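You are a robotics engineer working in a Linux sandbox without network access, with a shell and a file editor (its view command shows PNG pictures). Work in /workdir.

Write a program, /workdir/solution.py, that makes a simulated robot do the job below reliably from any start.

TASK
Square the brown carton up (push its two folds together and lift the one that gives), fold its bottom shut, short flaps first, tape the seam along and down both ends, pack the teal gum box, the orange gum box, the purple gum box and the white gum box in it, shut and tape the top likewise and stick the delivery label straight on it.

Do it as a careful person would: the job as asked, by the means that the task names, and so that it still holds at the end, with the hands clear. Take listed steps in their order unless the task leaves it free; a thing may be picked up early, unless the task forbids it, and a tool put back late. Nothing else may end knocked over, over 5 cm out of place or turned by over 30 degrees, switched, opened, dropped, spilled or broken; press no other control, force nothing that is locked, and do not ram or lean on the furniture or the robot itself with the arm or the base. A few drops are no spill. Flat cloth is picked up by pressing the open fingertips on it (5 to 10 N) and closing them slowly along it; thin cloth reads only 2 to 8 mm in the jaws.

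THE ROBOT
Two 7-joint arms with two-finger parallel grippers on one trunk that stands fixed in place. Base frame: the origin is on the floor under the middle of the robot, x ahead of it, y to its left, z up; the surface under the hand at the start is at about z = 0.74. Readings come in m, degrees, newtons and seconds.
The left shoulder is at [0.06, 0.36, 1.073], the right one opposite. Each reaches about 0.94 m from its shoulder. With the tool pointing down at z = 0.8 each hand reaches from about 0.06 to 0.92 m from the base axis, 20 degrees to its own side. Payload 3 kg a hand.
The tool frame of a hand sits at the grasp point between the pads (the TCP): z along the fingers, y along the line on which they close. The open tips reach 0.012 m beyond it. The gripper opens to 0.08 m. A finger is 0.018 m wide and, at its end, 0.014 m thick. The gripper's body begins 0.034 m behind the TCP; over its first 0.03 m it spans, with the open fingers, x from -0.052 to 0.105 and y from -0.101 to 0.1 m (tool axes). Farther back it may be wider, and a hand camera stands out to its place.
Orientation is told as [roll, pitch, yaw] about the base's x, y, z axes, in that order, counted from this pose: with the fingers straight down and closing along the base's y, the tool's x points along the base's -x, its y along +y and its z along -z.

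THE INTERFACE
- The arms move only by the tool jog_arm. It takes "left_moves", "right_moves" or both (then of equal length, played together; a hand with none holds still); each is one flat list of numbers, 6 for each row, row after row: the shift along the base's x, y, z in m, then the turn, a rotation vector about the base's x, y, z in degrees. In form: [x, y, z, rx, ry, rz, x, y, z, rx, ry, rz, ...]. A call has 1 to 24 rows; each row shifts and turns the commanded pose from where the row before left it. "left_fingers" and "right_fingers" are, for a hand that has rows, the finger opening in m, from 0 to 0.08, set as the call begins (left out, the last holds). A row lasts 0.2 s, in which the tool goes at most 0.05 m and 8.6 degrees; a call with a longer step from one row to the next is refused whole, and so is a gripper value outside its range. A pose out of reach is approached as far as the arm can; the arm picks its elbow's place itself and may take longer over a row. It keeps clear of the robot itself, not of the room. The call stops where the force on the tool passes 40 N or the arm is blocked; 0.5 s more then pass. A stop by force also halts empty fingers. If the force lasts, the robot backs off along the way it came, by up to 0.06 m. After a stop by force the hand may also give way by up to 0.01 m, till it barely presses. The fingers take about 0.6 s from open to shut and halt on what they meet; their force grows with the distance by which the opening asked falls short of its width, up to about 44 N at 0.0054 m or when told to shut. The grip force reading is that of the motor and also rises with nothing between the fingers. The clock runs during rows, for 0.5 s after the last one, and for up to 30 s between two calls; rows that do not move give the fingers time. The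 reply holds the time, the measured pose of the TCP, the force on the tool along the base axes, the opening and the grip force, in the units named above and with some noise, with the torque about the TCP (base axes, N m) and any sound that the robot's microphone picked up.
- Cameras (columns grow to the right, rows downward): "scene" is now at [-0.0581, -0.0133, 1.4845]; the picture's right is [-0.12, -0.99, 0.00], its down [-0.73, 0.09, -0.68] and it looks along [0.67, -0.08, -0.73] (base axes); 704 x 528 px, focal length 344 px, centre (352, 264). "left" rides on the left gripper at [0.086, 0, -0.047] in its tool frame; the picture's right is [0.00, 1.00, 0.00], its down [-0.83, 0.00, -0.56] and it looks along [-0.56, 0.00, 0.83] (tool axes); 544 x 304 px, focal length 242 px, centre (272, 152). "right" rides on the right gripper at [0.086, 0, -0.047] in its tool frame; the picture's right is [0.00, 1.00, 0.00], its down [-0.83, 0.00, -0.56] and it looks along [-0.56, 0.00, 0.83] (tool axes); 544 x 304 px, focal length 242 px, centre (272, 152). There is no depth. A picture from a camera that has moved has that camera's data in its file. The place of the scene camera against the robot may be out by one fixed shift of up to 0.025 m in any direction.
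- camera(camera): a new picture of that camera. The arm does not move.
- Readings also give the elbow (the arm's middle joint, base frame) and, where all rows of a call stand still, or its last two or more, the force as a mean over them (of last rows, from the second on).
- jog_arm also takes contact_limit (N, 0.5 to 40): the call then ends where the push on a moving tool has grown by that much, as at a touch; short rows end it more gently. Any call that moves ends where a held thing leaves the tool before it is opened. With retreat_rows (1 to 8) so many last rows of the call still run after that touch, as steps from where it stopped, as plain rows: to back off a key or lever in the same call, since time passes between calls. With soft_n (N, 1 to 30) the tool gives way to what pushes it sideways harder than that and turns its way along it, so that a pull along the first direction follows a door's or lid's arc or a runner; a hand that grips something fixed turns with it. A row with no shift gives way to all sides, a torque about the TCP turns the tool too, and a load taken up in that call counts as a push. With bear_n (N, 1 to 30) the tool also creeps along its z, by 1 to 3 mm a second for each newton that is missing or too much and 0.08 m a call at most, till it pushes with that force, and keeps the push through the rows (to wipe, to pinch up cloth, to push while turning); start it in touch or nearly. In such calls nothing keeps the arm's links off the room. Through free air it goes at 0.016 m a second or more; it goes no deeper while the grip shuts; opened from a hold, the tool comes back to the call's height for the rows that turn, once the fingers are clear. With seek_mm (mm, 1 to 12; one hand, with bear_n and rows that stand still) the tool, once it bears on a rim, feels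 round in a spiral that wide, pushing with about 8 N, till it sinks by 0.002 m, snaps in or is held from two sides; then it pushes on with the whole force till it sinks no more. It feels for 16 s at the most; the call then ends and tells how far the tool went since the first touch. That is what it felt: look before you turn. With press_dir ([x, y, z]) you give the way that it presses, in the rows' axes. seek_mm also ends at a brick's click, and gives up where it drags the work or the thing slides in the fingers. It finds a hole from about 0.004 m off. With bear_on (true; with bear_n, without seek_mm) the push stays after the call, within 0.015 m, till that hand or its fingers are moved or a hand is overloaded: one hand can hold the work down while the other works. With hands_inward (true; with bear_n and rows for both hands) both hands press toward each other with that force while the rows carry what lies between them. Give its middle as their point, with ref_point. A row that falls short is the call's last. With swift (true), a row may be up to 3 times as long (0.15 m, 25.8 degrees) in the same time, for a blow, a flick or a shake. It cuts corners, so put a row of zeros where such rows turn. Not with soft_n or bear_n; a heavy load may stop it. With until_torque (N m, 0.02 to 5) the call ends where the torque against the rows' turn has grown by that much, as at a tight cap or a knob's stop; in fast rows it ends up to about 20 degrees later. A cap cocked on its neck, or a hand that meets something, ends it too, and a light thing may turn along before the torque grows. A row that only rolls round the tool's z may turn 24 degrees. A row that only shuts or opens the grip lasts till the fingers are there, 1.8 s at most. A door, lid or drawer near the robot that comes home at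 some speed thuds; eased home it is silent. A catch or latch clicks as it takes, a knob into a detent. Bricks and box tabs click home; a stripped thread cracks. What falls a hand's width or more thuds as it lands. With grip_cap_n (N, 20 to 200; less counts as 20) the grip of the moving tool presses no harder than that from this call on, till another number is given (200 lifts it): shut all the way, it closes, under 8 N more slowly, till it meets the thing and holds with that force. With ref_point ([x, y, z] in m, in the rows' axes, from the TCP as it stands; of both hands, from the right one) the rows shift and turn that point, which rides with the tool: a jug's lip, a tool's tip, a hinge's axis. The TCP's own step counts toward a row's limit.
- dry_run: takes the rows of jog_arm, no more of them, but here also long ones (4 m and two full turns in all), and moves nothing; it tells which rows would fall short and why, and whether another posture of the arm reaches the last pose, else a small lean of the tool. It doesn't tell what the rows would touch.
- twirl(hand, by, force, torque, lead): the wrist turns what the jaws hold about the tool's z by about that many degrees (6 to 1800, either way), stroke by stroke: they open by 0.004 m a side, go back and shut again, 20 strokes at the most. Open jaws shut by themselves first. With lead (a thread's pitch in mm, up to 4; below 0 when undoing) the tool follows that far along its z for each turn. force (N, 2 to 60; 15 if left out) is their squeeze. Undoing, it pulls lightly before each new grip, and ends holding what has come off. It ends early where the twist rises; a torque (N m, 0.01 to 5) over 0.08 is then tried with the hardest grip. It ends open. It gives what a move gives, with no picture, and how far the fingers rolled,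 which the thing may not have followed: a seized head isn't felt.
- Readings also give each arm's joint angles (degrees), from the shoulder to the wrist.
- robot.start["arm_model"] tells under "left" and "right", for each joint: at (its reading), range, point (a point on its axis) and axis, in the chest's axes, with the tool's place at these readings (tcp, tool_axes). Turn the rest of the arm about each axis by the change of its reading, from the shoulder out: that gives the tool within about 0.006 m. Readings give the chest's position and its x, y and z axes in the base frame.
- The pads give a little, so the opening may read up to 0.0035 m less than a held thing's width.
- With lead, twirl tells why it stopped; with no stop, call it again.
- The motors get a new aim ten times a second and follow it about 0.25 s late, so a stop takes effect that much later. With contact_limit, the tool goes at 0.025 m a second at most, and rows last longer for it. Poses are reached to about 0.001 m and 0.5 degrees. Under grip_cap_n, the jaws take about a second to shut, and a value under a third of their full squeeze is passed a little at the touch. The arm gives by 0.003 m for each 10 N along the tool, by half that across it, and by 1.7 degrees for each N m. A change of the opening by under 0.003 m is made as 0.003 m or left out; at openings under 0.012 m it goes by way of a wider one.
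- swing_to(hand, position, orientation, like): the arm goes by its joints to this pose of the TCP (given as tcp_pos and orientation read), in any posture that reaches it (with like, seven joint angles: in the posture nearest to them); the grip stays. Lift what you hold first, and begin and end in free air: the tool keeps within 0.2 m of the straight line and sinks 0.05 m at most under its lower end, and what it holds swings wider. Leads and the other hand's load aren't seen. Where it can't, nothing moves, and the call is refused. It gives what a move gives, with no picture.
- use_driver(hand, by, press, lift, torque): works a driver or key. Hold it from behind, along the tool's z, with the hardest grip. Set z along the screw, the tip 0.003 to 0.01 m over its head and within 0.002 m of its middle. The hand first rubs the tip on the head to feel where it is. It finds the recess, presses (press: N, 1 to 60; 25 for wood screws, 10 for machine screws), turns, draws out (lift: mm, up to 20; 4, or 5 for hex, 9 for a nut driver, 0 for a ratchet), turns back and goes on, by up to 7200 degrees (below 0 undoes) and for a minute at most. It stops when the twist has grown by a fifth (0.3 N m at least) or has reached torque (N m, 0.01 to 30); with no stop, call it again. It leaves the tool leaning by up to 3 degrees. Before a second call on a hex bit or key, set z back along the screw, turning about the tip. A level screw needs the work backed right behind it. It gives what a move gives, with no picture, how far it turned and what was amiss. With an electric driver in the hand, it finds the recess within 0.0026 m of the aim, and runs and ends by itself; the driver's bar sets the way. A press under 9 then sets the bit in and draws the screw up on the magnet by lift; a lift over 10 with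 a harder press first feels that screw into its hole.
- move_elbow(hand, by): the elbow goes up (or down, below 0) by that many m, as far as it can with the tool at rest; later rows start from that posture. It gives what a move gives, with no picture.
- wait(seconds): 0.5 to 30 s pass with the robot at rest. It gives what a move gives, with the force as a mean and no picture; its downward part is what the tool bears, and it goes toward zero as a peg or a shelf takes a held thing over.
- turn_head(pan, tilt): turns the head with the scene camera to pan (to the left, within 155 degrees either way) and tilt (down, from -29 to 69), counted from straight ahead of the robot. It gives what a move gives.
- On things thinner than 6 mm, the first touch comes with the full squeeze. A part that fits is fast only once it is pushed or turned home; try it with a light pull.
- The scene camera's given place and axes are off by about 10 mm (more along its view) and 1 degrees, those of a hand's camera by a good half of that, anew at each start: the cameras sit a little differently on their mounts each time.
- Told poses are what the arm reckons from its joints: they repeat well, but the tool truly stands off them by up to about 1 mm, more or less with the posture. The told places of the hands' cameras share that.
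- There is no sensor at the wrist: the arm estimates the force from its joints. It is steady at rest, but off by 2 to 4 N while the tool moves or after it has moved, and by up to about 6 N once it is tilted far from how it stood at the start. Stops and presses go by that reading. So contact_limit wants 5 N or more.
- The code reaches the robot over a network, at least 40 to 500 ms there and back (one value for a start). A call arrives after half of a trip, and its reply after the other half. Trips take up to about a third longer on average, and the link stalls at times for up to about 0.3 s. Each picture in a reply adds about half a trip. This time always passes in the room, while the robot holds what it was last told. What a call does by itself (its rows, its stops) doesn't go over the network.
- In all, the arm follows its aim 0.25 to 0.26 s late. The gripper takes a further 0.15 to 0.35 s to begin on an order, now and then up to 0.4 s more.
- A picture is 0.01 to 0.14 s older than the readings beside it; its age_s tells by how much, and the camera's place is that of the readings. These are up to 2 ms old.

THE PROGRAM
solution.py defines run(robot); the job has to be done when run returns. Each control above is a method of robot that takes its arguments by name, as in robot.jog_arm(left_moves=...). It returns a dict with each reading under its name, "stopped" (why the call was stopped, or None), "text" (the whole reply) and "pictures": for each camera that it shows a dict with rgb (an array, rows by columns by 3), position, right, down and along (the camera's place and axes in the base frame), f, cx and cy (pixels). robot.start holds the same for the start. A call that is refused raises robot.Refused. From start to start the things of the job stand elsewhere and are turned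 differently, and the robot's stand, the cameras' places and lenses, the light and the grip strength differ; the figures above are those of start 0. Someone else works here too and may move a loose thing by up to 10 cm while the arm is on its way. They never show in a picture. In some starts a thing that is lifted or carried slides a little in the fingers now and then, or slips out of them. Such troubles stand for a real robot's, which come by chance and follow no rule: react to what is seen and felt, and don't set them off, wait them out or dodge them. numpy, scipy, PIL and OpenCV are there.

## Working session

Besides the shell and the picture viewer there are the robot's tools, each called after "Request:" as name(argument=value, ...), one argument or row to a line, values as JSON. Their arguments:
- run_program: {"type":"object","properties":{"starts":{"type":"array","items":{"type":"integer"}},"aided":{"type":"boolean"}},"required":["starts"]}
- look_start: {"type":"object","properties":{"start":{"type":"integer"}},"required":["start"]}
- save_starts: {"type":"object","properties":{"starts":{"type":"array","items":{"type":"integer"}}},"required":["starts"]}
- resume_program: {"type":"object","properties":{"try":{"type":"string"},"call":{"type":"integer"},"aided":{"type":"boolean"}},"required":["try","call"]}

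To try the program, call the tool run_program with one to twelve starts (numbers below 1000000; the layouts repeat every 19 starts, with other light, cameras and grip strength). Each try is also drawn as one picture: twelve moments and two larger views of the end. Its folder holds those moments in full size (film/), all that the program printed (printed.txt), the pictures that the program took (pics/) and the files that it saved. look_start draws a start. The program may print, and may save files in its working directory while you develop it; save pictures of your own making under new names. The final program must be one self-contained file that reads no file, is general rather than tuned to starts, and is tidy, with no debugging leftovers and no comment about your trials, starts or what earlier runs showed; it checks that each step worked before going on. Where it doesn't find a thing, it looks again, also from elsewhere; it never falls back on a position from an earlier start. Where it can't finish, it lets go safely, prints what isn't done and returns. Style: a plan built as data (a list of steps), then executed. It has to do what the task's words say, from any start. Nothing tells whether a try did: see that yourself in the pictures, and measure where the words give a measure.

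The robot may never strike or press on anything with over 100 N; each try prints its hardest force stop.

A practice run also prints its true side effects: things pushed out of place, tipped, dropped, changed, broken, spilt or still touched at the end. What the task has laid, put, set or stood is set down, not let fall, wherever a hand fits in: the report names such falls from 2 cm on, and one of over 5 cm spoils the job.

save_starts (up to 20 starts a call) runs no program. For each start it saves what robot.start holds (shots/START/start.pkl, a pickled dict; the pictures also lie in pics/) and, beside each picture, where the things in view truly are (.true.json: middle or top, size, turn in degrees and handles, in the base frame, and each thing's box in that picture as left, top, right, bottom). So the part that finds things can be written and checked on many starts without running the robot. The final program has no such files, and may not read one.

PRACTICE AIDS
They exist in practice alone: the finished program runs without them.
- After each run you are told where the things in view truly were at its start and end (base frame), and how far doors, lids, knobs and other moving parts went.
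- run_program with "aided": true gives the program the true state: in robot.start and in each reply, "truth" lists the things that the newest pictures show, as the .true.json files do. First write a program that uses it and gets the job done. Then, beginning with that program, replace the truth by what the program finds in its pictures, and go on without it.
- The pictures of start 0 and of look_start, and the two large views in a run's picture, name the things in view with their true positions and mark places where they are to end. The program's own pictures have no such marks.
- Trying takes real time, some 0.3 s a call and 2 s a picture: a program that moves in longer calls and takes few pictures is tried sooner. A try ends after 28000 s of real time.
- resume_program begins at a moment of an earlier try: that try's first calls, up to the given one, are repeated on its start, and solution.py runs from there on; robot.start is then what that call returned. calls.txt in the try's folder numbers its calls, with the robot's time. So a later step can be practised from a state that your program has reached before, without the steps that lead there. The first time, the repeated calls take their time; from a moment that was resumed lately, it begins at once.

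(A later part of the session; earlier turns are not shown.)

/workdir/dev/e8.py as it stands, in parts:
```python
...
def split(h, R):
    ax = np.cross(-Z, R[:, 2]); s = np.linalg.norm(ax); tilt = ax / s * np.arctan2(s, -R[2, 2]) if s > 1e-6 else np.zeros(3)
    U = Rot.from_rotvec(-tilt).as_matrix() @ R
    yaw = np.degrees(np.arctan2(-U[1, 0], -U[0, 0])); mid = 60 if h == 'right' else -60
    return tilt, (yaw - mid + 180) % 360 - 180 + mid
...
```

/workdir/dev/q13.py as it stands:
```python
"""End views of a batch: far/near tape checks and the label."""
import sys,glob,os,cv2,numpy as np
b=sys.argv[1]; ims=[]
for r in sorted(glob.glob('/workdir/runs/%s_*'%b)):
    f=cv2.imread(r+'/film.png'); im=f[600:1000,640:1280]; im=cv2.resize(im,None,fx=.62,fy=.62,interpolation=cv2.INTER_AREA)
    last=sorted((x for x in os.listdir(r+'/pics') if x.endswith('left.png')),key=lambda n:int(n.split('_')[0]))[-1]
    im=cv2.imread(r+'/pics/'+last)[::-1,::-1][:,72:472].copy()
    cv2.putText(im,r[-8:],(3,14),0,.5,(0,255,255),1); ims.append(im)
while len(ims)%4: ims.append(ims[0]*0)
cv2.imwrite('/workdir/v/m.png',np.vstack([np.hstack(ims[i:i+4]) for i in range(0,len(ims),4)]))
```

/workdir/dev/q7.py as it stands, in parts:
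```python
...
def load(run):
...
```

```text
truly, at the end (base frame, m): brown carton middle [0.514, -0.034, 0.79], turned 6.0 degrees; delivery label middle [0.522, -0.064, 0.84], turned -83.0 degrees; brown carton left top flap middle [0.459, -0.103, 0.834], turned to 89.8 degrees (shut 90.0, open 0.0); brown carton back top flap middle [0.53, -0.13, 0.838], turned to 90.1 degrees (shut 90.0, open 0.0); brown carton front top flap middle [0.517, -0.066, 0.838], turned to 90.2 degrees (shut 90.0, open 0.0); brown carton left wall middle [0.427, -0.108, 0.79], turned to 86.9 degrees (shut 90.0, open 0.0); brown carton back wall middle [0.533, -0.162, 0.79], turned to 93.1 degrees (shut 90.0, open 0.0); brown carton right wall middle [0.62, -0.089, 0.79], turned to 86.9 degrees (shut 90.0, open 0.0); label feeder middle [0.71, 0.185, 0.777], turned -79.0 degrees
truly, parts that move: brown carton back top flap turns from 90 (shut) to 0 (open) degrees: 0 at the start, -96.9 to 90.4 on the way, 90.1 at the end; brown carton back wall turns from 90 (shut) to 0 (open) degrees: 178 at the start, 45 to 178 on the way, 93.1 at the end; brown carton front top flap turns from 90 (shut) to 0 (open) degrees: 0 at the start, -96.8 to 90.4 on the way, 90.2 at the end; brown carton left top flap turns from 90 (shut) to 0 (open) degrees: 0 at the start, 0 to 101 on the way, 89.8 at the end; brown carton left wall turns from 90 (shut) to 0 (open) degrees: 2 at the start, 2 to 135 on the way, 86.9 at the end; brown carton back bottom flap turns from 90 (shut) to 0 (open) degrees: 0 at the start, 0 to 90.4 on the way, 90 at the end; brown carton front bottom flap turns from 90 (shut) to 0 (open) degrees: 0 at the start, -1.1 to 90.4 on the way, 90 at the end; brown carton left bottom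 flap turns from 90 (shut) to 0 (open) degrees: 0 at the start, 0 to 149.6 on the way, 89.6 at the end
The carton is packed, taped and labelled.

start 66: the program ran to its end; ended at 999 s after 489 calls; force stops 0; side effects: none; picture: runs/069_start66/film.png
truly, at the start (base frame, m): teal gum box middle [0.691, 0.133, 0.758], turned -77.0 degrees; brown carton inside top [0.726, -0.16, 0.806], turned 151.0 degrees; orange gum box middle [0.64, 0.239, 0.758], turned 3.0 degrees; purple gum box middle [0.718, 0.045, 0.758], turned 127.0 degrees; white gum box middle [0.792, 0.189, 0.758], turned 115.0 degrees; delivery label middle [0.89, 0.161, 0.815], turned -63.0 degrees; brown carton front top flap middle [0.667, -0.267, 0.742], turned to 0.0 degrees (shut 90.0, open 0.0); brown carton left top flap middle [0.698, -0.279, 0.748], turned to 0.0 degrees (shut 90.0, open 0.0); red tape gun middle [0.672, -0.393, 0.769], turned -6.0 degrees; brown carton back top flap middle [0.558, -0.207, 0.75], turned to 0.0 degrees (shut 90.0, open 0.0); brown carton left wall middle [0.734, -0.212, 0.748], turned to 2.0 degrees (shut 90.0, open 0.0); brown carton back wall middle [0.596, -0.136, 0.75], turned to 178.0 degrees (shut 90.0, open 0.0); brown carton right wall middle [0.567, -0.121, 0.744], turned to 2.0 degrees (shut 90.0, open 0.0); brown carton left bottom flap middle [0.771, -0.145, 0.748], turned to 0.0 degrees (shut 90.0, open 0.0); brown carton front bottom flap middle [0.744, -0.126, 0.742], turned to 0.0 degrees (shut 90.0, open 0.0); brown carton back bottom flap middle [0.635, -0.066, 0.75], turned to 0.0 degrees (shut 90.0, open 0.0)
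truly, at the end (base frame, m): brown carton middle [0.509, -0.034, 0.79], turned 6.0 degrees; delivery label middle [0.516, -0.064, 0.84], turned -84.0 degrees; brown carton left top flap middle [0.454, -0.103, 0.834], turned to 89.8 degrees (shut 90.0, open 0.0); brown carton back top flap middle [0.525, -0.13, 0.838], turned to 90.1 degrees (shut 90.0, open 0.0); brown carton front top flap middle [0.513, -0.066, 0.838], turned to 90.2 degrees (shut 90.0, open 0.0); brown carton left wall middle [0.423, -0.107, 0.79], turned to 86.9 degrees (shut 90.0, open 0.0); brown carton back wall middle [0.528, -0.162, 0.79], turned to 93.1 degrees (shut 90.0, open 0.0); brown carton right wall middle [0.615, -0.089, 0.79], turned to 86.9 degrees (shut 90.0, open 0.0)
truly, parts that move: brown carton front top flap turns from 90 (shut) to 0 (open) degrees: 0 at the start, -98.2 to 90.4 on the way, 90.2 at the end; brown carton left top flap turns from 90 (shut) to 0 (open) degrees: 0 at the start, 0 to 97.8 on the way, 89.8 at the end; brown carton back top flap turns from 90 (shut) to 0 (open) degrees: 0 at the start, -95.9 to 90.4 on the way, 90.1 at the end; brown carton left wall turns from 90 (shut) to 0 (open) degrees: 2 at the start, 2 to 135 on the way, 86.9 at the end; brown carton back wall turns from 90 (shut) to 0 (open) degrees: 178 at the start, 45 to 178 on the way, 93.1 at the end; brown carton right wall turns from 90 (shut) to 0 (open) degrees: 2 at the start, 2 to 90.8 on the way, 86.9 at the end; brown carton left bottom flap turns from 90 (shut) to 0 (open) degrees: 0 at the start, 0 to 149.3 on the way, 89.6 at the end; brown carton front bottom flap turns from 90 (shut) to 0 (open) degrees: 0 at the start, -1.1 to 90.4 on the way, 90.3 at the end
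The carton is packed, taped and labelled.

start 67: the program ran to its end; ended at 1095 s after 514 calls; force stops 0; side effects: none; picture: runs/069_start67/film.png
truly, at the start (base frame, m): brown carton middle [0.681, -0.236, 0.742], turned -87.0 degrees; teal gum box middle [0.611, -0.035, 0.758], turned 137.0 degrees; brown carton inside top [0.639, -0.238, 0.806], turned -87.0 degrees; orange gum box middle [0.476, -0.154, 0.758], turned -167.0 degrees; purple gum box middle [0.728, -0.063, 0.758], turned 32.0 degrees; white gum box middle [0.702, 0.04, 0.758], turned 87.0 degrees; delivery label middle [0.795, 0.062, 0.815], turned -86.0 degrees; white lead middle [0.641, 0.23, 0.743]; white plug middle [0.759, 0.182, 0.746], turned -90.0 degrees; brown carton back bottom flap middle [0.606, -0.364, 0.75], turned to 0.0 degrees (shut 90.0, open 0.0); brown carton front bottom flap middle [0.601, -0.239, 0.742], turned to 0.0 degrees (shut 90.0, open 0.0); brown carton left bottom flap middle [0.603, -0.207, 0.748], turned to 0.0 degrees (shut 90.0, open 0.0); white plug middle [0.759, 0.278, 0.746], turned -90.0 degrees; label feeder middle [0.838, 0.065, 0.777], turned -86.0 degrees; brown carton right bottom flap middle [0.612, -0.397, 0.744], turned to -0.0 degrees (shut 90.0, open 0.0); green plug middle [0.759, 0.342, 0.746], turned -90.0 degrees
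truly, at the end (base frame, m): brown carton middle [0.511, -0.072, 0.79], turned 5.0 degrees; delivery label middle [0.524, -0.103, 0.84], turned -85.0 degrees; brown carton left top flap middle [0.455, -0.14, 0.834], turned to 89.8 degrees (shut 90.0, open 0.0); brown carton front top flap middle [0.514, -0.104, 0.838], turned to 90.2 degrees (shut 90.0, open 0.0); brown carton back top flap middle [0.526, -0.168, 0.838], turned to 90.1 degrees (shut 90.0, open 0.0); brown carton right top flap middle [0.585, -0.132, 0.834], turned to 89.8 degrees (shut 90.0, open 0.0); brown carton left wall middle [0.423, -0.145, 0.79], turned to 86.9 degrees (shut 90.0, open 0.0); brown carton back wall middle [0.529, -0.2, 0.79], turned to 93.1 degrees (shut 90.0, open 0.0); brown carton right wall middle [0.616, -0.127, 0.79], turned to 86.9 degrees (shut 90.0, open 0.0); white lead middle [0.641, 0.23, 0.743]
truly, parts that move: brown carton back bottom flap turns from 90 (shut) to 0 (open) degrees: 0 at the start, 0 to 90.4 on the way, 90 at the end; brown carton front bottom flap turns from 90 (shut) to 0 (open) degrees: 0 at the start, -1.3 to 90.4 on the way, 90 at the end; brown carton left bottom flap turns from 90 (shut) to 0 (open) degrees: 0 at the start, 0 to 150.1 on the way, 89.6 at the end; brown carton right bottom flap turns from 90 (shut) to 0 (open) degrees: -0 at the start, -0 to 150.9 on the way, 89.7 at the end; brown carton back wall turns from 90 (shut) to 0 (open) degrees: 178 at the start, 45 to 178 on the way, 93.1 at the end; brown carton left wall turns from 90 (shut) to 0 (open) degrees: 2 at the start, 2 to 135 on the way, 86.9 at the end; brown carton back top flap turns from 90 (shut) to 0 (open) degrees: 0 at the start, -98.3 to 90.4 on the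 way, 90.1 at the end; brown carton left top flap turns from 90 (shut) to 0 (open) degrees: 0 at the start, 0 to 97.5 on the way, 89.8 at the end
set the gum boxes aside: the grip is not as wide as it should be
set the gum boxes aside: the orange gum box was not where it should be
The carton is packed, taped and labelled.

start 68: the program ran to its end; ended at 1155 s after 517 calls; force stops 0; side effects: none; picture: runs/069_start68/film.png
truly, at the start (base frame, m): teal gum box middle [0.616, 0.138, 0.758], turned -108.0 degrees; brown carton inside top [0.714, -0.101, 0.806], turned -123.0 degrees; orange gum box middle [0.725, 0.163, 0.758], turned -61.0 degrees; purple gum box middle [0.61, 0.052, 0.758], turned -125.0 degrees; white gum box middle [0.766, 0.068, 0.758], turned -142.0 degrees; delivery label middle [0.859, 0.079, 0.815], turned -96.0 degrees; brown carton back bottom flap middle [0.615, -0.186, 0.75], turned to 0.0 degrees (shut 90.0, open 0.0); brown carton right bottom flap middle [0.601, -0.215, 0.744], turned to -0.0 degrees (shut 90.0, open 0.0); brown carton back wall middle [0.682, -0.229, 0.75], turned to 178.0 degrees (shut 90.0, open 0.0); brown carton front bottom flap middle [0.682, -0.081, 0.742], turned to 0.0 degrees (shut 90.0, open 0.0); brown carton back top flap middle [0.75, -0.272, 0.75], turned to 0.0 degrees (shut 90.0, open 0.0); brown carton left bottom flap middle [0.703, -0.055, 0.748], turned to 0.0 degrees (shut 90.0, open 0.0); brown carton left wall middle [0.767, -0.096, 0.748], turned to 2.0 degrees (shut 90.0, open 0.0); brown carton front top flap middle [0.817, -0.167, 0.742], turned to 0.0 degrees (shut 90.0, open 0.0); brown carton left top flap middle [0.832, -0.138, 0.748], turned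 to 0.0 degrees (shut 90.0, open 0.0); white lead middle [0.691, 0.28, 0.743]
truly, at the end (base frame, m): brown carton middle [0.514, -0.053, 0.79], turned 6.0 degrees; delivery label middle [0.518, -0.083, 0.84], turned -85.0 degrees; brown carton left top flap middle [0.458, -0.121, 0.834], turned to 89.9 degrees (shut 90.0, open 0.0); brown carton back top flap middle [0.529, -0.148, 0.838], turned to 90.1 degrees (shut 90.0, open 0.0); brown carton front top flap middle [0.517, -0.085, 0.838], turned to 90.2 degrees (shut 90.0, open 0.0); brown carton right top flap middle [0.588, -0.112, 0.834], turned to 89.9 degrees (shut 90.0, open 0.0); brown carton left wall middle [0.427, -0.126, 0.79], turned to 87.0 degrees (shut 90.0, open 0.0); brown carton back wall middle [0.532, -0.18, 0.79], turned to 93.0 degrees (shut 90.0, open 0.0); brown carton right wall middle [0.619, -0.107, 0.79], turned to 87.0 degrees (shut 90.0, open 0.0)
truly, parts that move: brown carton back bottom flap turns from 90 (shut) to 0 (open) degrees: 0 at the start, 0 to 90.4 on the way, 90 at the end; brown carton right bottom flap turns from 90 (shut) to 0 (open) degrees: -0 at the start, -0 to 150.8 on the way, 89.7 at the end; brown carton back wall turns from 90 (shut) to 0 (open) degrees: 178 at the start, 45 to 178 on the way, 93 at the end; brown carton front bottom flap turns from 90 (shut) to 0 (open) degrees: 0 at the start, -1.3 to 90.4 on the way, 90 at the end; brown carton back top flap turns from 90 (shut) to 0 (open) degrees: 0 at the start, -97.4 to 90.4 on the way, 90.1 at the end; brown carton left bottom flap turns from 90 (shut) to 0 (open) degrees: 0 at the start, 0 to 150.7 on the way, 89.6 at the end; brown carton left wall turns from 90 (shut) to 0 (open) degrees: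 2 at the start, 2 to 135 on the way, 87 at the end; brown carton front top flap turns from 90 (shut) to 0 (open) degrees: 0 at the start, -98 to 90.4 on the way, 90.2 at the end
The carton is packed, taped and labelled.

start 69: the program ran to its end; ended at 1036 s after 479 calls; force stops 0; side effects: none; picture: runs/069_start69/film.png
truly, at the start (base frame, m): brown carton middle [0.502, -0.188, 0.742], turned -103.0 degrees; teal gum box middle [0.551, 0.181, 0.758], turned -148.0 degrees; brown carton inside top [0.462, -0.178, 0.806], turned -103.0 degrees; orange gum box middle [0.712, -0.143, 0.758], turned 179.0 degrees; purple gum box middle [0.425, 0.114, 0.758], turned -144.0 degrees; white gum box middle [0.624, 0.057, 0.758], turned -74.0 degrees; delivery label middle [0.799, 0.067, 0.815], turned -87.0 degrees; white lead middle [0.591, 0.28, 0.743]; brown carton back top flap middle [0.552, -0.328, 0.75], turned to 0.0 degrees (shut 90.0, open 0.0); brown carton front top flap middle [0.58, -0.206, 0.742], turned to 0.0 degrees (shut 90.0, open 0.0); brown carton left top flap middle [0.584, -0.174, 0.748], turned to 0.0 degrees (shut 90.0, open 0.0); brown carton back wall middle [0.474, -0.309, 0.75], turned to 178.0 degrees (shut 90.0, open 0.0); white plug middle [0.709, 0.232, 0.746], turned -90.0 degrees; brown carton left wall middle [0.51, -0.156, 0.748], turned to 2.0 degrees (shut 90.0, open 0.0); carton leaflet middle [0.925, -0.25, 0.873], turned -90.0 degrees; white plug middle [0.709, 0.328, 0.746], turned -90.0 degrees
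truly, at the end (base frame, m): brown carton middle [0.512, -0.067, 0.79], turned 5.0 degrees; delivery label middle [0.518, -0.098, 0.84], turned -86.0 degrees; brown carton left top flap middle [0.455, -0.135, 0.834], turned to 89.9 degrees (shut 90.0, open 0.0); brown carton front top flap middle [0.514, -0.099, 0.838], turned to 90.2 degrees (shut 90.0, open 0.0); brown carton back top flap middle [0.526, -0.163, 0.838], turned to 90.1 degrees (shut 90.0, open 0.0); brown carton right top flap middle [0.585, -0.127, 0.834], turned to 89.9 degrees (shut 90.0, open 0.0); brown carton left wall middle [0.423, -0.139, 0.79], turned to 87.2 degrees (shut 90.0, open 0.0); brown carton back wall middle [0.528, -0.195, 0.79], turned to 92.8 degrees (shut 90.0, open 0.0); brown carton right wall middle [0.616, -0.123, 0.79], turned to 87.2 degrees (shut 90.0, open 0.0); white lead middle [0.591, 0.28, 0.743]
truly, parts that move: brown carton back top flap turns from 90 (shut) to 0 (open) degrees: 0 at the start, -96.1 to 90.4 on the way, 90.1 at the end; brown carton front top flap turns from 90 (shut) to 0 (open) degrees: 0 at the start, -97.3 to 90.4 on the way, 90.2 at the end; brown carton left top flap turns from 90 (shut) to 0 (open) degrees: 0 at the start, 0 to 97.3 on the way, 89.9 at the end; brown carton back wall turns from 90 (shut) to 0 (open) degrees: 178 at the start, 45 to 178 on the way, 92.8 at the end; brown carton left wall turns from 90 (shut) to 0 (open) degrees: 2 at the start, 2 to 135 on the way, 87.2 at the end; brown carton left bottom flap turns from 90 (shut) to 0 (open) degrees: 0 at the start, 0 to 149.9 on the way, 89.6 at the end; brown carton front bottom flap turns from 90 (shut) to 0 (open) degrees: 0 at the start, -1.3 to 90.4 on the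 way, 90 at the end; brown carton back bottom flap turns from 90 (shut) to 0 (open) degrees: 0 at the start, 0 to 90.4 on the way, 90 at the end
The carton is packed, taped and labelled.

start 70: the program ran to its end; ended at 1045 s after 504 calls; force stops 0; side effects: none; picture: runs/069_start70/film.png
truly, at the start (base frame, m): brown carton middle [0.7, -0.077, 0.742], turned -79.0 degrees; teal gum box middle [0.531, 0.064, 0.758], turned 66.0 degrees; brown carton inside top [0.659, -0.085, 0.806], turned -79.0 degrees; orange gum box middle [0.667, 0.172, 0.758], turned 166.0 degrees; purple gum box middle [0.53, 0.178, 0.758], turned 89.0 degrees; white gum box middle [0.598, 0.288, 0.758], turned 7.0 degrees; delivery label middle [0.757, 0.162, 0.815], turned -72.0 degrees; brown carton back bottom flap middle [0.645, -0.215, 0.75], turned to 0.0 degrees (shut 90.0, open 0.0); brown carton back wall middle [0.724, -0.2, 0.75], turned to 178.0 degrees (shut 90.0, open 0.0); brown carton front bottom flap middle [0.622, -0.092, 0.742], turned to 0.0 degrees (shut 90.0, open 0.0); brown carton left bottom flap middle [0.619, -0.06, 0.748], turned to 0.0 degrees (shut 90.0, open 0.0); brown carton left wall middle [0.694, -0.045, 0.748], turned to 2.0 degrees (shut 90.0, open 0.0); brown carton back top flap middle [0.802, -0.185, 0.75], turned to 0.0 degrees (shut 90.0, open 0.0); brown carton front top flap middle [0.779, -0.062, 0.742], turned to 0.0 degrees (shut 90.0, open 0.0); brown carton left top flap middle [0.769, -0.031, 0.748], turned to 0.0 degrees (shut 90.0, open 0.0); red tape gun middle [0.731, -0.371, 0.769], turned -3.0 degrees
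truly, at the end (base frame, m): brown carton middle [0.509, -0.032, 0.79], turned 5.0 degrees; delivery label middle [0.514, -0.064, 0.84], turned -85.0 degrees; brown carton left top flap middle [0.452, -0.1, 0.834], turned to 89.9 degrees (shut 90.0, open 0.0); brown carton back top flap middle [0.523, -0.128, 0.838], turned to 90.1 degrees (shut 90.0, open 0.0); brown carton front top flap middle [0.511, -0.064, 0.838], turned to 90.2 degrees (shut 90.0, open 0.0); brown carton left wall middle [0.421, -0.104, 0.79], turned to 86.9 degrees (shut 90.0, open 0.0); brown carton back wall middle [0.526, -0.159, 0.79], turned to 93.1 degrees (shut 90.0, open 0.0); brown carton right wall middle [0.614, -0.088, 0.79], turned to 86.9 degrees (shut 90.0, open 0.0)
truly, parts that move: brown carton back bottom flap turns from 90 (shut) to 0 (open) degrees: 0 at the start, 0 to 90.4 on the way, 90 at the end; brown carton back wall turns from 90 (shut) to 0 (open) degrees: 178 at the start, 45 to 178 on the way, 93.1 at the end; brown carton front bottom flap turns from 90 (shut) to 0 (open) degrees: 0 at the start, -1.1 to 90.4 on the way, 90 at the end; brown carton left bottom flap turns from 90 (shut) to 0 (open) degrees: 0 at the start, 0 to 152.5 on the way, 89.6 at the end; brown carton left wall turns from 90 (shut) to 0 (open) degrees: 2 at the start, 2 to 135 on the way, 86.9 at the end; brown carton back top flap turns from 90 (shut) to 0 (open) degrees: 0 at the start, -96.3 to 90.4 on the way, 90.1 at the end; brown carton front top flap turns from 90 (shut) to 0 (open) degrees: 0 at the start, -97.8 to 90.4 on the way, 90.2 at the end; brown carton left top flap turns from 90 (shut) to 0 (open) degrees: 0 at the start, 0 to 96.4 on the way, 89.9 at the end
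set the gum boxes aside: the grip is not as wide as it should be
set the gum boxes aside: the orange gum box was not where it should be
The carton is packed, taped and labelled.
```

```bash
cd /workdir; cmp solution.py dev/final_b.py.txt && echo same; wc -l solution.py; cd dev; python3 q13.py 069; ls -la v/m.png; cp v/m.png v/end069.png; python3 q16.py 069; cp v/m.png v/tape069.png; python3 -c "
from PIL import Image
for f in ['v/end069.png','v/tape069.png']: print(Image.open(f).size)"
```

```text
same
1776 solution.pyls: cannot access 'v/m.png': No such file or directory
cp: cannot stat 'v/m.png': No such file or directory
cp: cannot stat 'v/m.png': No such file or directory
Traceback (most recent call last):
  File "<string>", line 3, in <module>
    for f in ['v/end069.png','v/tape069.png']: print(Image.open(f).size)
                                                     ~~~~~~~~~~^^^
FileNotFoundError: [Errno 2] No such file or directory: 'v/end069.png'
```

```bash
cd /workdir; cat dev/q13.py; echo ------; cat dev/q16.py; ls -lat v | head
```

```text
"""End views of a batch: far/near tape checks and the label."""
import sys,glob,os,cv2,numpy as np
b=sys.argv[1]; ims=[]
for r in sorted(glob.glob('/workdir/runs/%s_*'%b)):
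    f=cv2.imread(r+'/film.png'); im=f[600:1000,640:1280]; im=cv2.resize(im,None,fx=.62,fy=.62,interpolation=cv2.INTER_AREA)
    last=sorted((x for x in os.listdir(r+'/pics') if x.endswith('left.png')),key=lambda n:int(n.split('_')[0]))[-1]
    im=cv2.imread(r+'/pics/'+last)[::-1,::-1][:,72:472].copy()
    cv2.putText(im,r[-8:],(3,14),0,.5,(0,255,255),1); ims.append(im)
while len(ims)%4: ims.append(ims[0]*0)
cv2.imwrite('/workdir/v/m.png',np.vstack([np.hstack(ims[i:i+4]) for i in range(0,len(ims),4)]))
------
"""Rectified end walls from the tape-check pictures of final-build runs."""
exec(open('q12.py').read().split("if __name__")[0])
from multiprocessing import Pool
def work(run):
    N=names(run); m=calibrate(fromrun(run,N[:8])); J={n:json.load(open('/workdir/runs/%s/pics/%s.json'%(run,n))) for n in N}; out={}
    for i,n in enumerate(N):
        if n.endswith('left') and J[n]['position'][0]>.68 and J[n]['along'][0]<-.2 and i+1<len(N) and N[i+1].endswith('right') and J[N[i+1]]['position'][0]<.36 and J[N[i+1]]['position'][2]<1.1 and i>8:
            h=ON_LEGS if J[N[i+1]]['position'][2]>1.05 else UPRIGHT; V=fromrun(run,N[i-2:i+2],mounts=m)
            p,_=STAGES['sealed' if h==UPRIGHT else 'bottom taped'].search(V[:2],vec(.525,0,5),.03,10); ims=[]
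            for v,x in ((V[2],.099),(V[3],-.099)):
                g=np.stack(np.meshgrid([x],np.arange(-.04,.04,.0005),h+.002-np.arange(-.008,.075,.0005),indexing='ij'),-1)[0].transpose(1,0,2)
                im=v.sample(v.rgb,placed(g,p))[...,::-1].copy()
                for k in range(8): im[16+20*k,:10 if k%5 else 20]=(255,255,255)
                ims.append(im)
            out[h]=np.hstack(ims)
    im=np.hstack([out.get(h,np.zeros((166,320,3),np.uint8)) for h in (ON_LEGS,UPRIGHT)]); cv2.putText(im,run[-7:],(3,160),0,.5,(0,255,255),1); return im
import os
runs=sorted(r for r in os.listdir('/workdir/runs') if r.startswith(sys.argv[1]))
with Pool(2) as p: ims=p.map(work,runs)
if len(ims)%2: ims.append(ims[0]*0)
cv2.imwrite('/workdir/v/m.png',np.vstack([np.hstack(ims[i:i+2]) for i in range(0,len(ims),2)]))
total 10336
-rw-r--r--  1 agent agent 1077307 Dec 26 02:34 m.png
drwxr-xr-x 13 agent agent    4096 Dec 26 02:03 ..
-rw-r--r--  1 agent agent 2104365 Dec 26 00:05 m1.png
-rw-r--r--  1 agent agent 1258393 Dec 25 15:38 m2.png
-rw-r--r--  1 agent agent   56610 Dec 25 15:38 lay.png
drwxr-xr-x  2 agent agent    4096 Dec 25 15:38 .
-rw-r--r--  1 agent agent 1656564 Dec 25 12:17 b.png
-rw-r--r--  1 agent agent 1773542 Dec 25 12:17 a.png
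-rw-r--r--  1 agent agent  394174 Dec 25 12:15 m3.png
```

```bash
cd /workdir; cp v/m.png v/tape069.png; cd dev; python3 q13.py 069; cp ../v/m.png ../v/end069.png; ls -la ../v/*069.png; ls ../runs | grep ^069
```

```text
-rw-r--r-- 1 agent agent 2188687 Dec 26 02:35 ../v/end069.png
-rw-r--r-- 1 agent agent 1077307 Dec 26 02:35 ../v/tape069.png
069_start59
069_start60
069_start61
069_start62
069_start63
069_start64
069_start65
069_start66
069_start67
069_start68
069_start69
069_start70
```

View /workdir/v/end069.png

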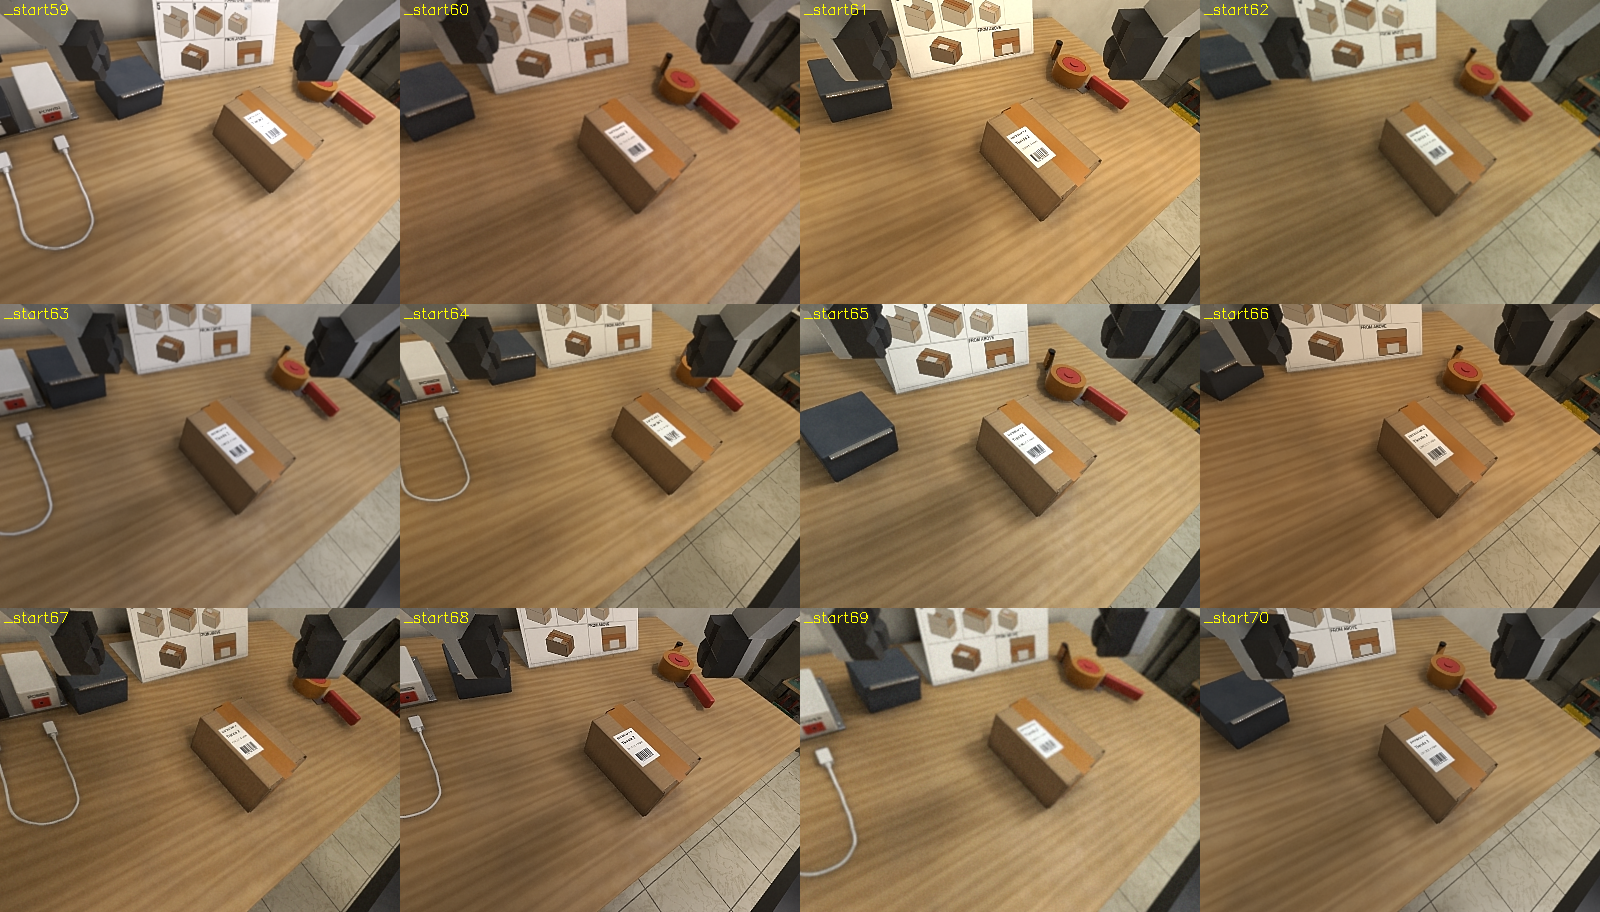

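View /workdir/v/tape069.png

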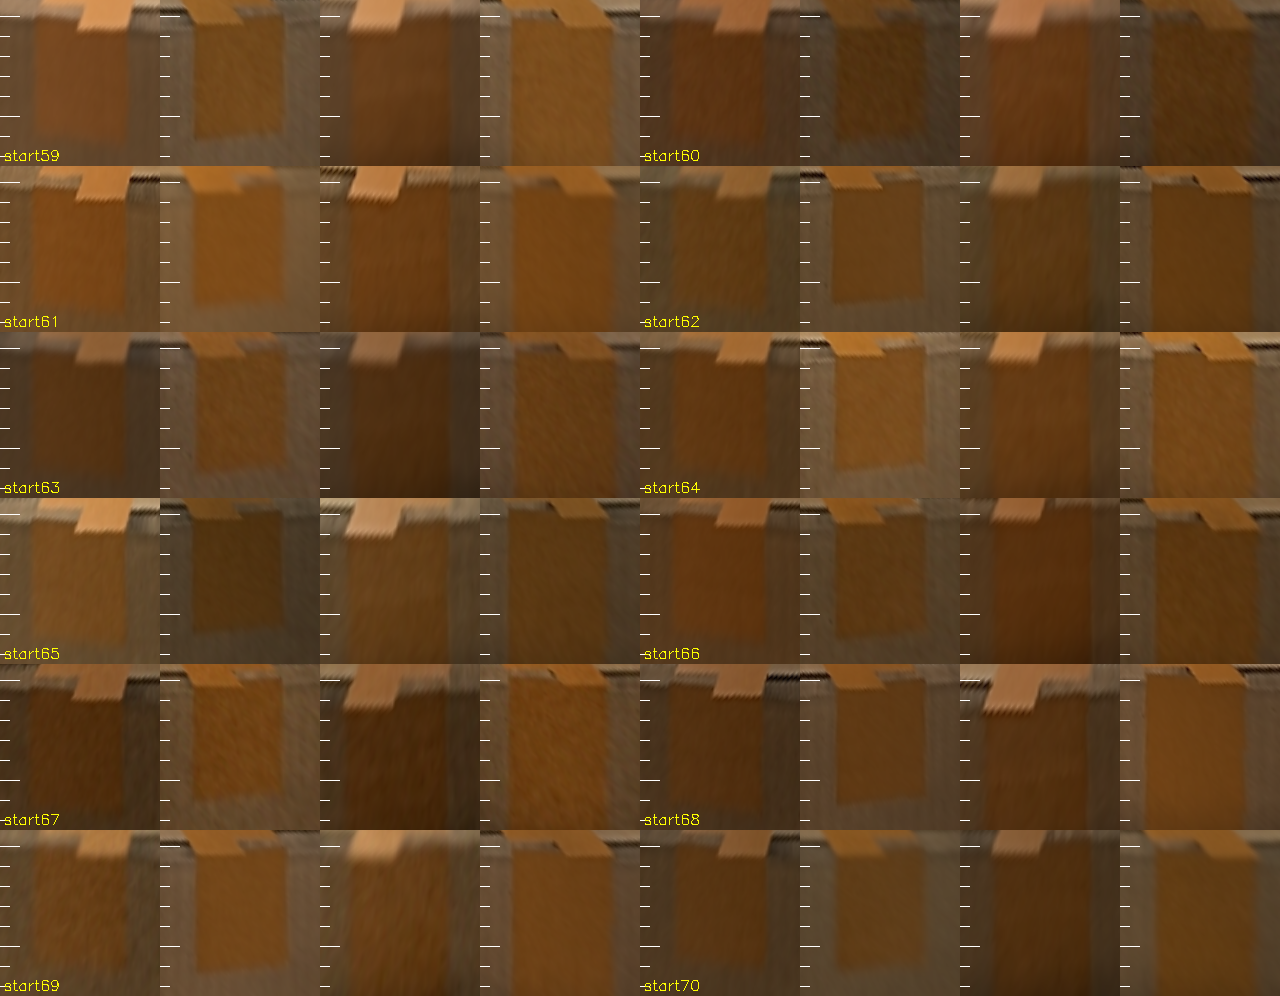

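```bash
cd /workdir; ls runs/069_start61; for r in runs/069_*; do echo "== $r"; grep -vE '^(Step|step|Done|done)' $r/printed.txt | tail -n 12 | cut -c1-170; done | head -150
```

```text
calls.txt
film
film.png
pics
printed.txt
solution.py
== runs/069_start59
pack the white gum box: stopped in row 3 (left hand): the held thing left the tool; the commanded pose is now the measured one
pack the white gum box: stopped in row 3 (left hand): the held thing left the tool; the commanded pose is now the measured one
The carton is packed, taped and labelled.
== runs/069_start60
set the gum boxes aside: the grip is not as wide as it should be
set the gum boxes aside: the orange gum box was not where it should be
set the gum boxes aside: stopped in row 8 (left hand): the held thing left the tool; the commanded pose is now the measured one
set the gum boxes aside: the orange gum box was not where it should be
pack the orange gum box: stopped in row 3 (left hand): the held thing left the tool; the commanded pose is now the measured one
The carton is packed, taped and labelled.
== runs/069_start61
set the gum boxes aside: stopped in row 1 (left hand): the held thing left the tool; the commanded pose is now the measured one
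set the gum boxes aside: stopped in row 23 (left hand): the held thing left the tool; the commanded pose is now the measured one
set the gum boxes aside: the white gum box was not where it should be
tape the top: the hand felt nothing where the carton should be
The carton is packed, taped and labelled.
== runs/069_start62
The carton is packed, taped and labelled.
== runs/069_start63
pack the teal gum box: stopped in row 6 (left hand): the held thing left the tool; the commanded pose is now the measured one
The carton is packed, taped and labelled.
== runs/069_start64
set the gum boxes aside: stopped in row 19 (left hand): the held thing left the tool; the commanded pose is now the measured one
set the gum boxes aside: the teal gum box was not where it should be
set the gum boxes aside: the grip is not as wide as it should be
set the gum boxes aside: the orange gum box was not where it should be
The carton is packed, taped and labelled.
== runs/069_start65
The carton is packed, taped and labelled.
== runs/069_start66
The carton is packed, taped and labelled.
== runs/069_start67
set the gum boxes aside: the grip is not as wide as it should be
set the gum boxes aside: the orange gum box was not where it should be
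The carton is packed, taped and labelled.
== runs/069_start68
The carton is packed, taped and labelled.
== runs/069_start69
The carton is packed, taped and labelled.
== runs/069_start70
set the gum boxes aside: the grip is not as wide as it should be
set the gum boxes aside: the orange gum box was not where it should be
The carton is packed, taped and labelled.
```

```bash
cd /workdir; python3 -m py_compile solution.py && echo compiles; grep -nE "open\(|np\.load|imread|imwrite|pickle|truth|\.save\(|os\.|sys\.|TODO|debug|DEBUG" solution.py | head; echo ---; grep -niE "#.*(start [0-9]|trial|earlier run|tried|run [0-9])" solution.py | head; echo ---; sed -n 1,40p solution.py; echo ...; tail -n 95 solution.py
```

```text
compiles
---
---
"""Make up a carton, pack four gum boxes in it, tape it and label it."""
import re
from collections import namedtuple
from contextlib import suppress
from functools import partial
from itertools import combinations, product
from operator import itemgetter

import cv2
import numpy as np
from scipy import ndimage
from scipy.optimize import least_squares, minimize
from scipy.spatial.transform import Rotation

TABLE = 0.74
X, Y, Z = np.eye(3)
HANDS = ('left', 'right')
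SIDE = {'left': 1, 'right': -1}
OTHER = {'left': 'right', 'right': 'left'}


class Trouble(Exception):
    """A step did not have the effect that it should have."""


# ---------------------------------------------------------------- geometry
# A pose is a pair (point, axes). Angles are in degrees, lengths in m.

def vec(*values):
    return np.array(values, float)


def unit(v):
    return np.asarray(v, float) / np.linalg.norm(v)


def cos(angle):
    return np.cos(np.radians(angle))


...
    rig.move({'left': pose(45, 0.01)}, 0.02)
    rig.move({'left': [pose(slope) for slope in (45, 35, 25, 15, 7)]}, 0.005, rest=4)
    rig.move({'left': pose(0, 0.001)}, 0.003, rest=4)
    rig.grip('left', 0.013)
    rig.move({'left': pose(0, 0.001, 0.02)}, 0.005)
    rig.move({'left': pose(0, 0.05, 0.05)}, 0.01, rest=1)


def press_label(rig, place):
    spots = [at(placed(vec(s, 0, LID), place), down(place[2])) for s in (0.01, 0.03, -0.01, -0.03)]
    rig.fly({'left': raised(spots[0], 0.06)}, 0.018)
    for spot in spots:
        rig.move({'left': raised(spot, 0.02)}, 0.015)
        rig.press('left', spot, -0.008, 0.015, 10)
        rig.move({'left': raised(spot, 0.02)}, 0.006)
    rig.rise(['left'], 0.15)


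def stick_label(job):
    """Peel the label off, lay it on the carton, again if it has clung to a finger, and press it on."""
    peel_label(job)
    for _ in range(4):
        lay_label(job)
        place = find_laid_label(job, [job.rig.look('left')])
        if place is not None:
            press_label(job.rig, place)
            return
    raise Trouble('the label has not stayed on the carton')


def is_labelled(job):
    job.sight('sealed')
    place = find_laid_label(job, job.views)
    return place is not None and close_to(place, label_spot(job), 0.02, 8)
# ---------------------------------------------------------------- the plan

Step = namedtuple('Step', 'name act done vital', defaults=[True])     # no later step can do without a vital one


def reached(stage, *earlier):
    return lambda job: carton_is(job, stage, *earlier)


PLAN = [
    Step('find the things', survey, lambda job: job.ground is not None),
    Step('set the gum boxes aside', clear_bench, lambda job: not loose_boxes(job)),
    Step('draw the flat carton near', centre_flat, lambda job: carton_is(job, 'flat', place=OPENING_PLACE)),
    Step('square the carton up', square_up, reached('square', 'flat', *AJAR)),
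    Step('stand it bottom up', stand_up, reached('standing', 'square')),
    Step('fold the short bottom flaps', fold_bottom_short, reached('short flaps in', 'standing')),
    Step('turn it lengthwise', turn_lengthwise, lambda job: carton_is(job, 'short flaps in', place=job.work)),
    Step('fold the long bottom flaps', fold_bottom_long, reached('bottom shut', 'short flaps in')),
    Step('tape the bottom', partial(tape_seam, height=ON_LEGS),
         lambda job: is_taped(job, ON_LEGS, 'bottom taped', 'bottom shut')),
    Step('put the tape gun back', recover_gun, lambda job: not job.gun_away, vital=False),
    Step('tip it on end', partial(tip_over, grip=(0, 0.1115), goal=(0, 0.099), first=45, lift=0.04),
         reached('on end', 'bottom taped')),
    Step('tip it on its bottom', partial(tip_over, grip=(-0.028, 0.099), goal=(0, 0.0785), first=55, lift=0.025),
         reached('open', 'on end')),
    Step('spread the long top flaps', spread_flaps, reached('spread', 'open')),
    *[Step(f'pack the {colour} gum box', partial(pack, colour=colour), partial(is_packed, colour=colour))
      for colour in COLOURS],
    Step('fold the short top flaps', fold_top_short, reached('top short flaps in', 'spread')),
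    Step('fold the long top flaps', fold_top_long, reached('top shut', 'top short flaps in')),
    Step('tape the top', partial(tape_seam, height=UPRIGHT), lambda job: is_taped(job, UPRIGHT, 'sealed', 'top shut')),
    Step('put the tape gun back', recover_gun, lambda job: not job.gun_away, vital=False),
    Step('make way to the label', make_way, lambda job: carton_is(job, 'sealed', place=label_station(job))),
    Step('stick the label on', stick_label, is_labelled),
]
ATTEMPTS = 8


def carry_out(job, step):
    """Do a step until its check passes, letting go safely after any mishap; tells whether it has passed."""
    for attempt in range(ATTEMPTS + 1):
        try:
            if step.done(job):
                return True
            if attempt < ATTEMPTS:
                step.act(job)
        except Exception as mishap:
            print(f'{step.name}: {mishap}')
            with suppress(Trouble, job.rig.robot.Refused):
                job.rig.let_go()
    return False


def run(robot):
    job, done = Job(robot), {step.name: False for step in PLAN}
    for step in PLAN:
        done[step.name] = carry_out(job, step)
        if step.vital and not done[step.name]:
            break
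    undone = [name for name in done if not done[name]]
    print('Not done: ' + '; '.join(undone) if undone else 'The carton is packed, taped and labelled.')
```

View /workdir/runs/069_start61/film.png

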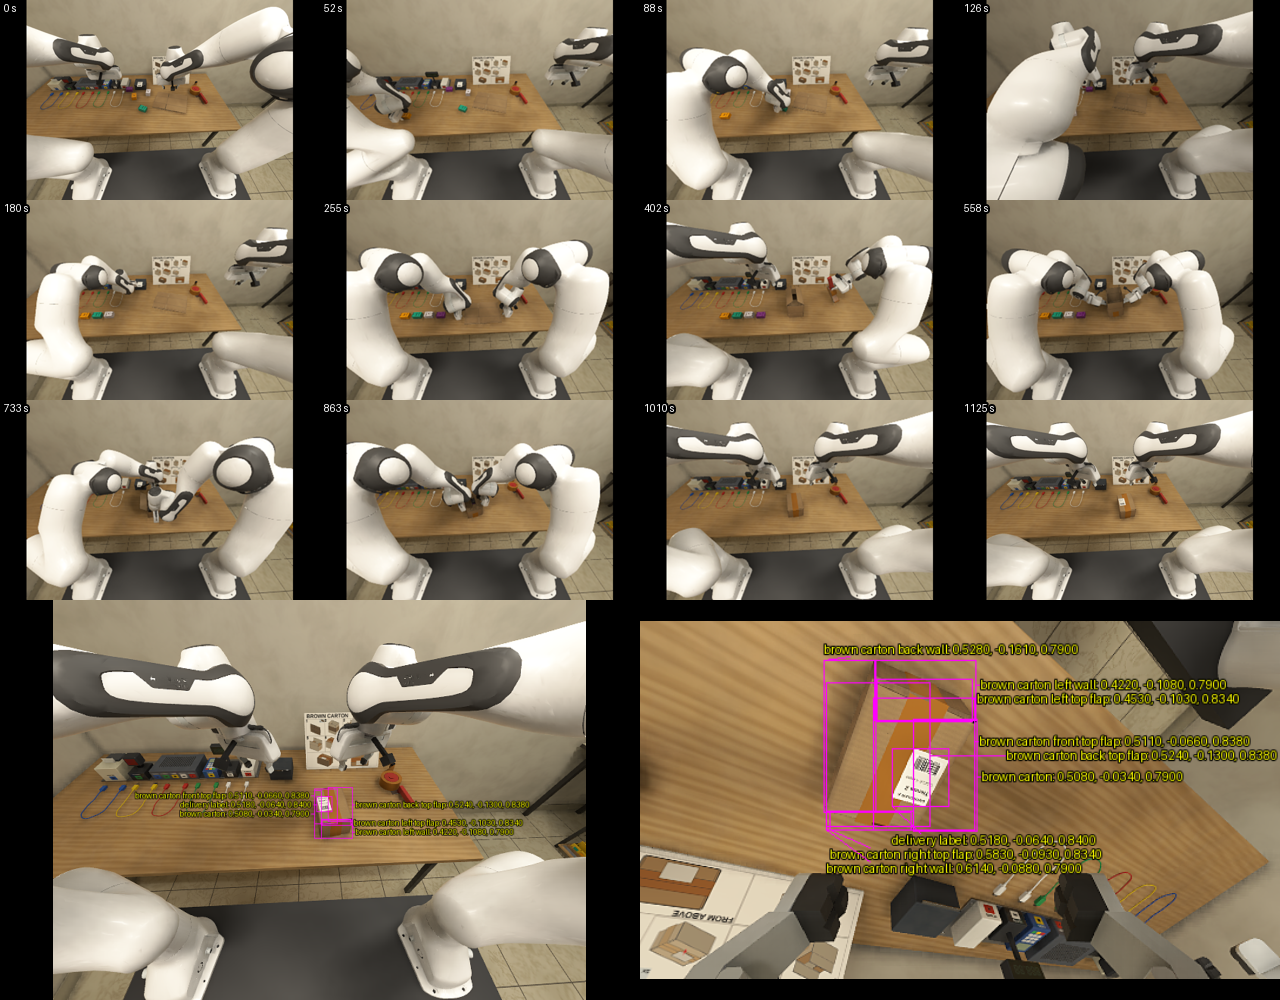

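```bash
cd /workdir; cat > dev/q20.py <<'E'
"""Per try, the last hand-camera picture in which all four gum colours... simply: candidates after packing."""
import sys,glob,os,cv2,json,numpy as np
ims=[]
for r in sorted(glob.glob('/workdir/runs/%s_*'%sys.argv[1])):
    N=sorted((x[:-4] for x in os.listdir(r+'/pics') if x.endswith('.png')),key=lambda n:int(n.split('_')[0]))
    best=None
    for n in N[len(N)//2:]:
        if 'scene' in n: continue
        J=json.load(open(r+'/pics/'+n+'.json')); im=cv2.imread(r+'/pics/'+n+'.png')
        p=np.array([.52,0,.77])-J['position']; z=p@J['along']
        if z<.1: continue
        u=int(272+242*(p@J['right'])/z); v=int(152+242*(p@J['down'])/z)
        if not(0<u<544 and 0<v<304): continue
        h=int(242*.15/z); crop=cv2.copyMakeBorder(im,h,h,h,h,0)[v:v+2*h,u:u+2*h]
        hsv=cv2.cvtColor(crop,cv2.COLOR_BGR2HSV)
        teal=((hsv[...,0]>70)&(hsv[...,0]<95)&(hsv[...,1]>90)).mean(); pur=((hsv[...,0]>130)&(hsv[...,0]<170)&(hsv[...,1]>80)).mean()
        if teal>.003 and pur>.003: best=(n,cv2.resize(crop,(330,330),interpolation=cv2.INTER_CUBIC))
    im=best[1] if best else np.zeros((330,330,3),np.uint8)
    cv2.putText(im,r[-7:]+' '+(best[0] if best else ''),(3,14),0,.5,(0,255,255),1); ims.append(im)
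cv2.imwrite('/workdir/v/packed069.png',np.vstack([np.hstack(ims[i:i+4]) for i in range(0,len(ims),4)]))
E
python3 dev/q20.py 069; for r in runs/069_*; do cmp $r/solution.py solution.py; done; echo checked
```

```text
checked
```

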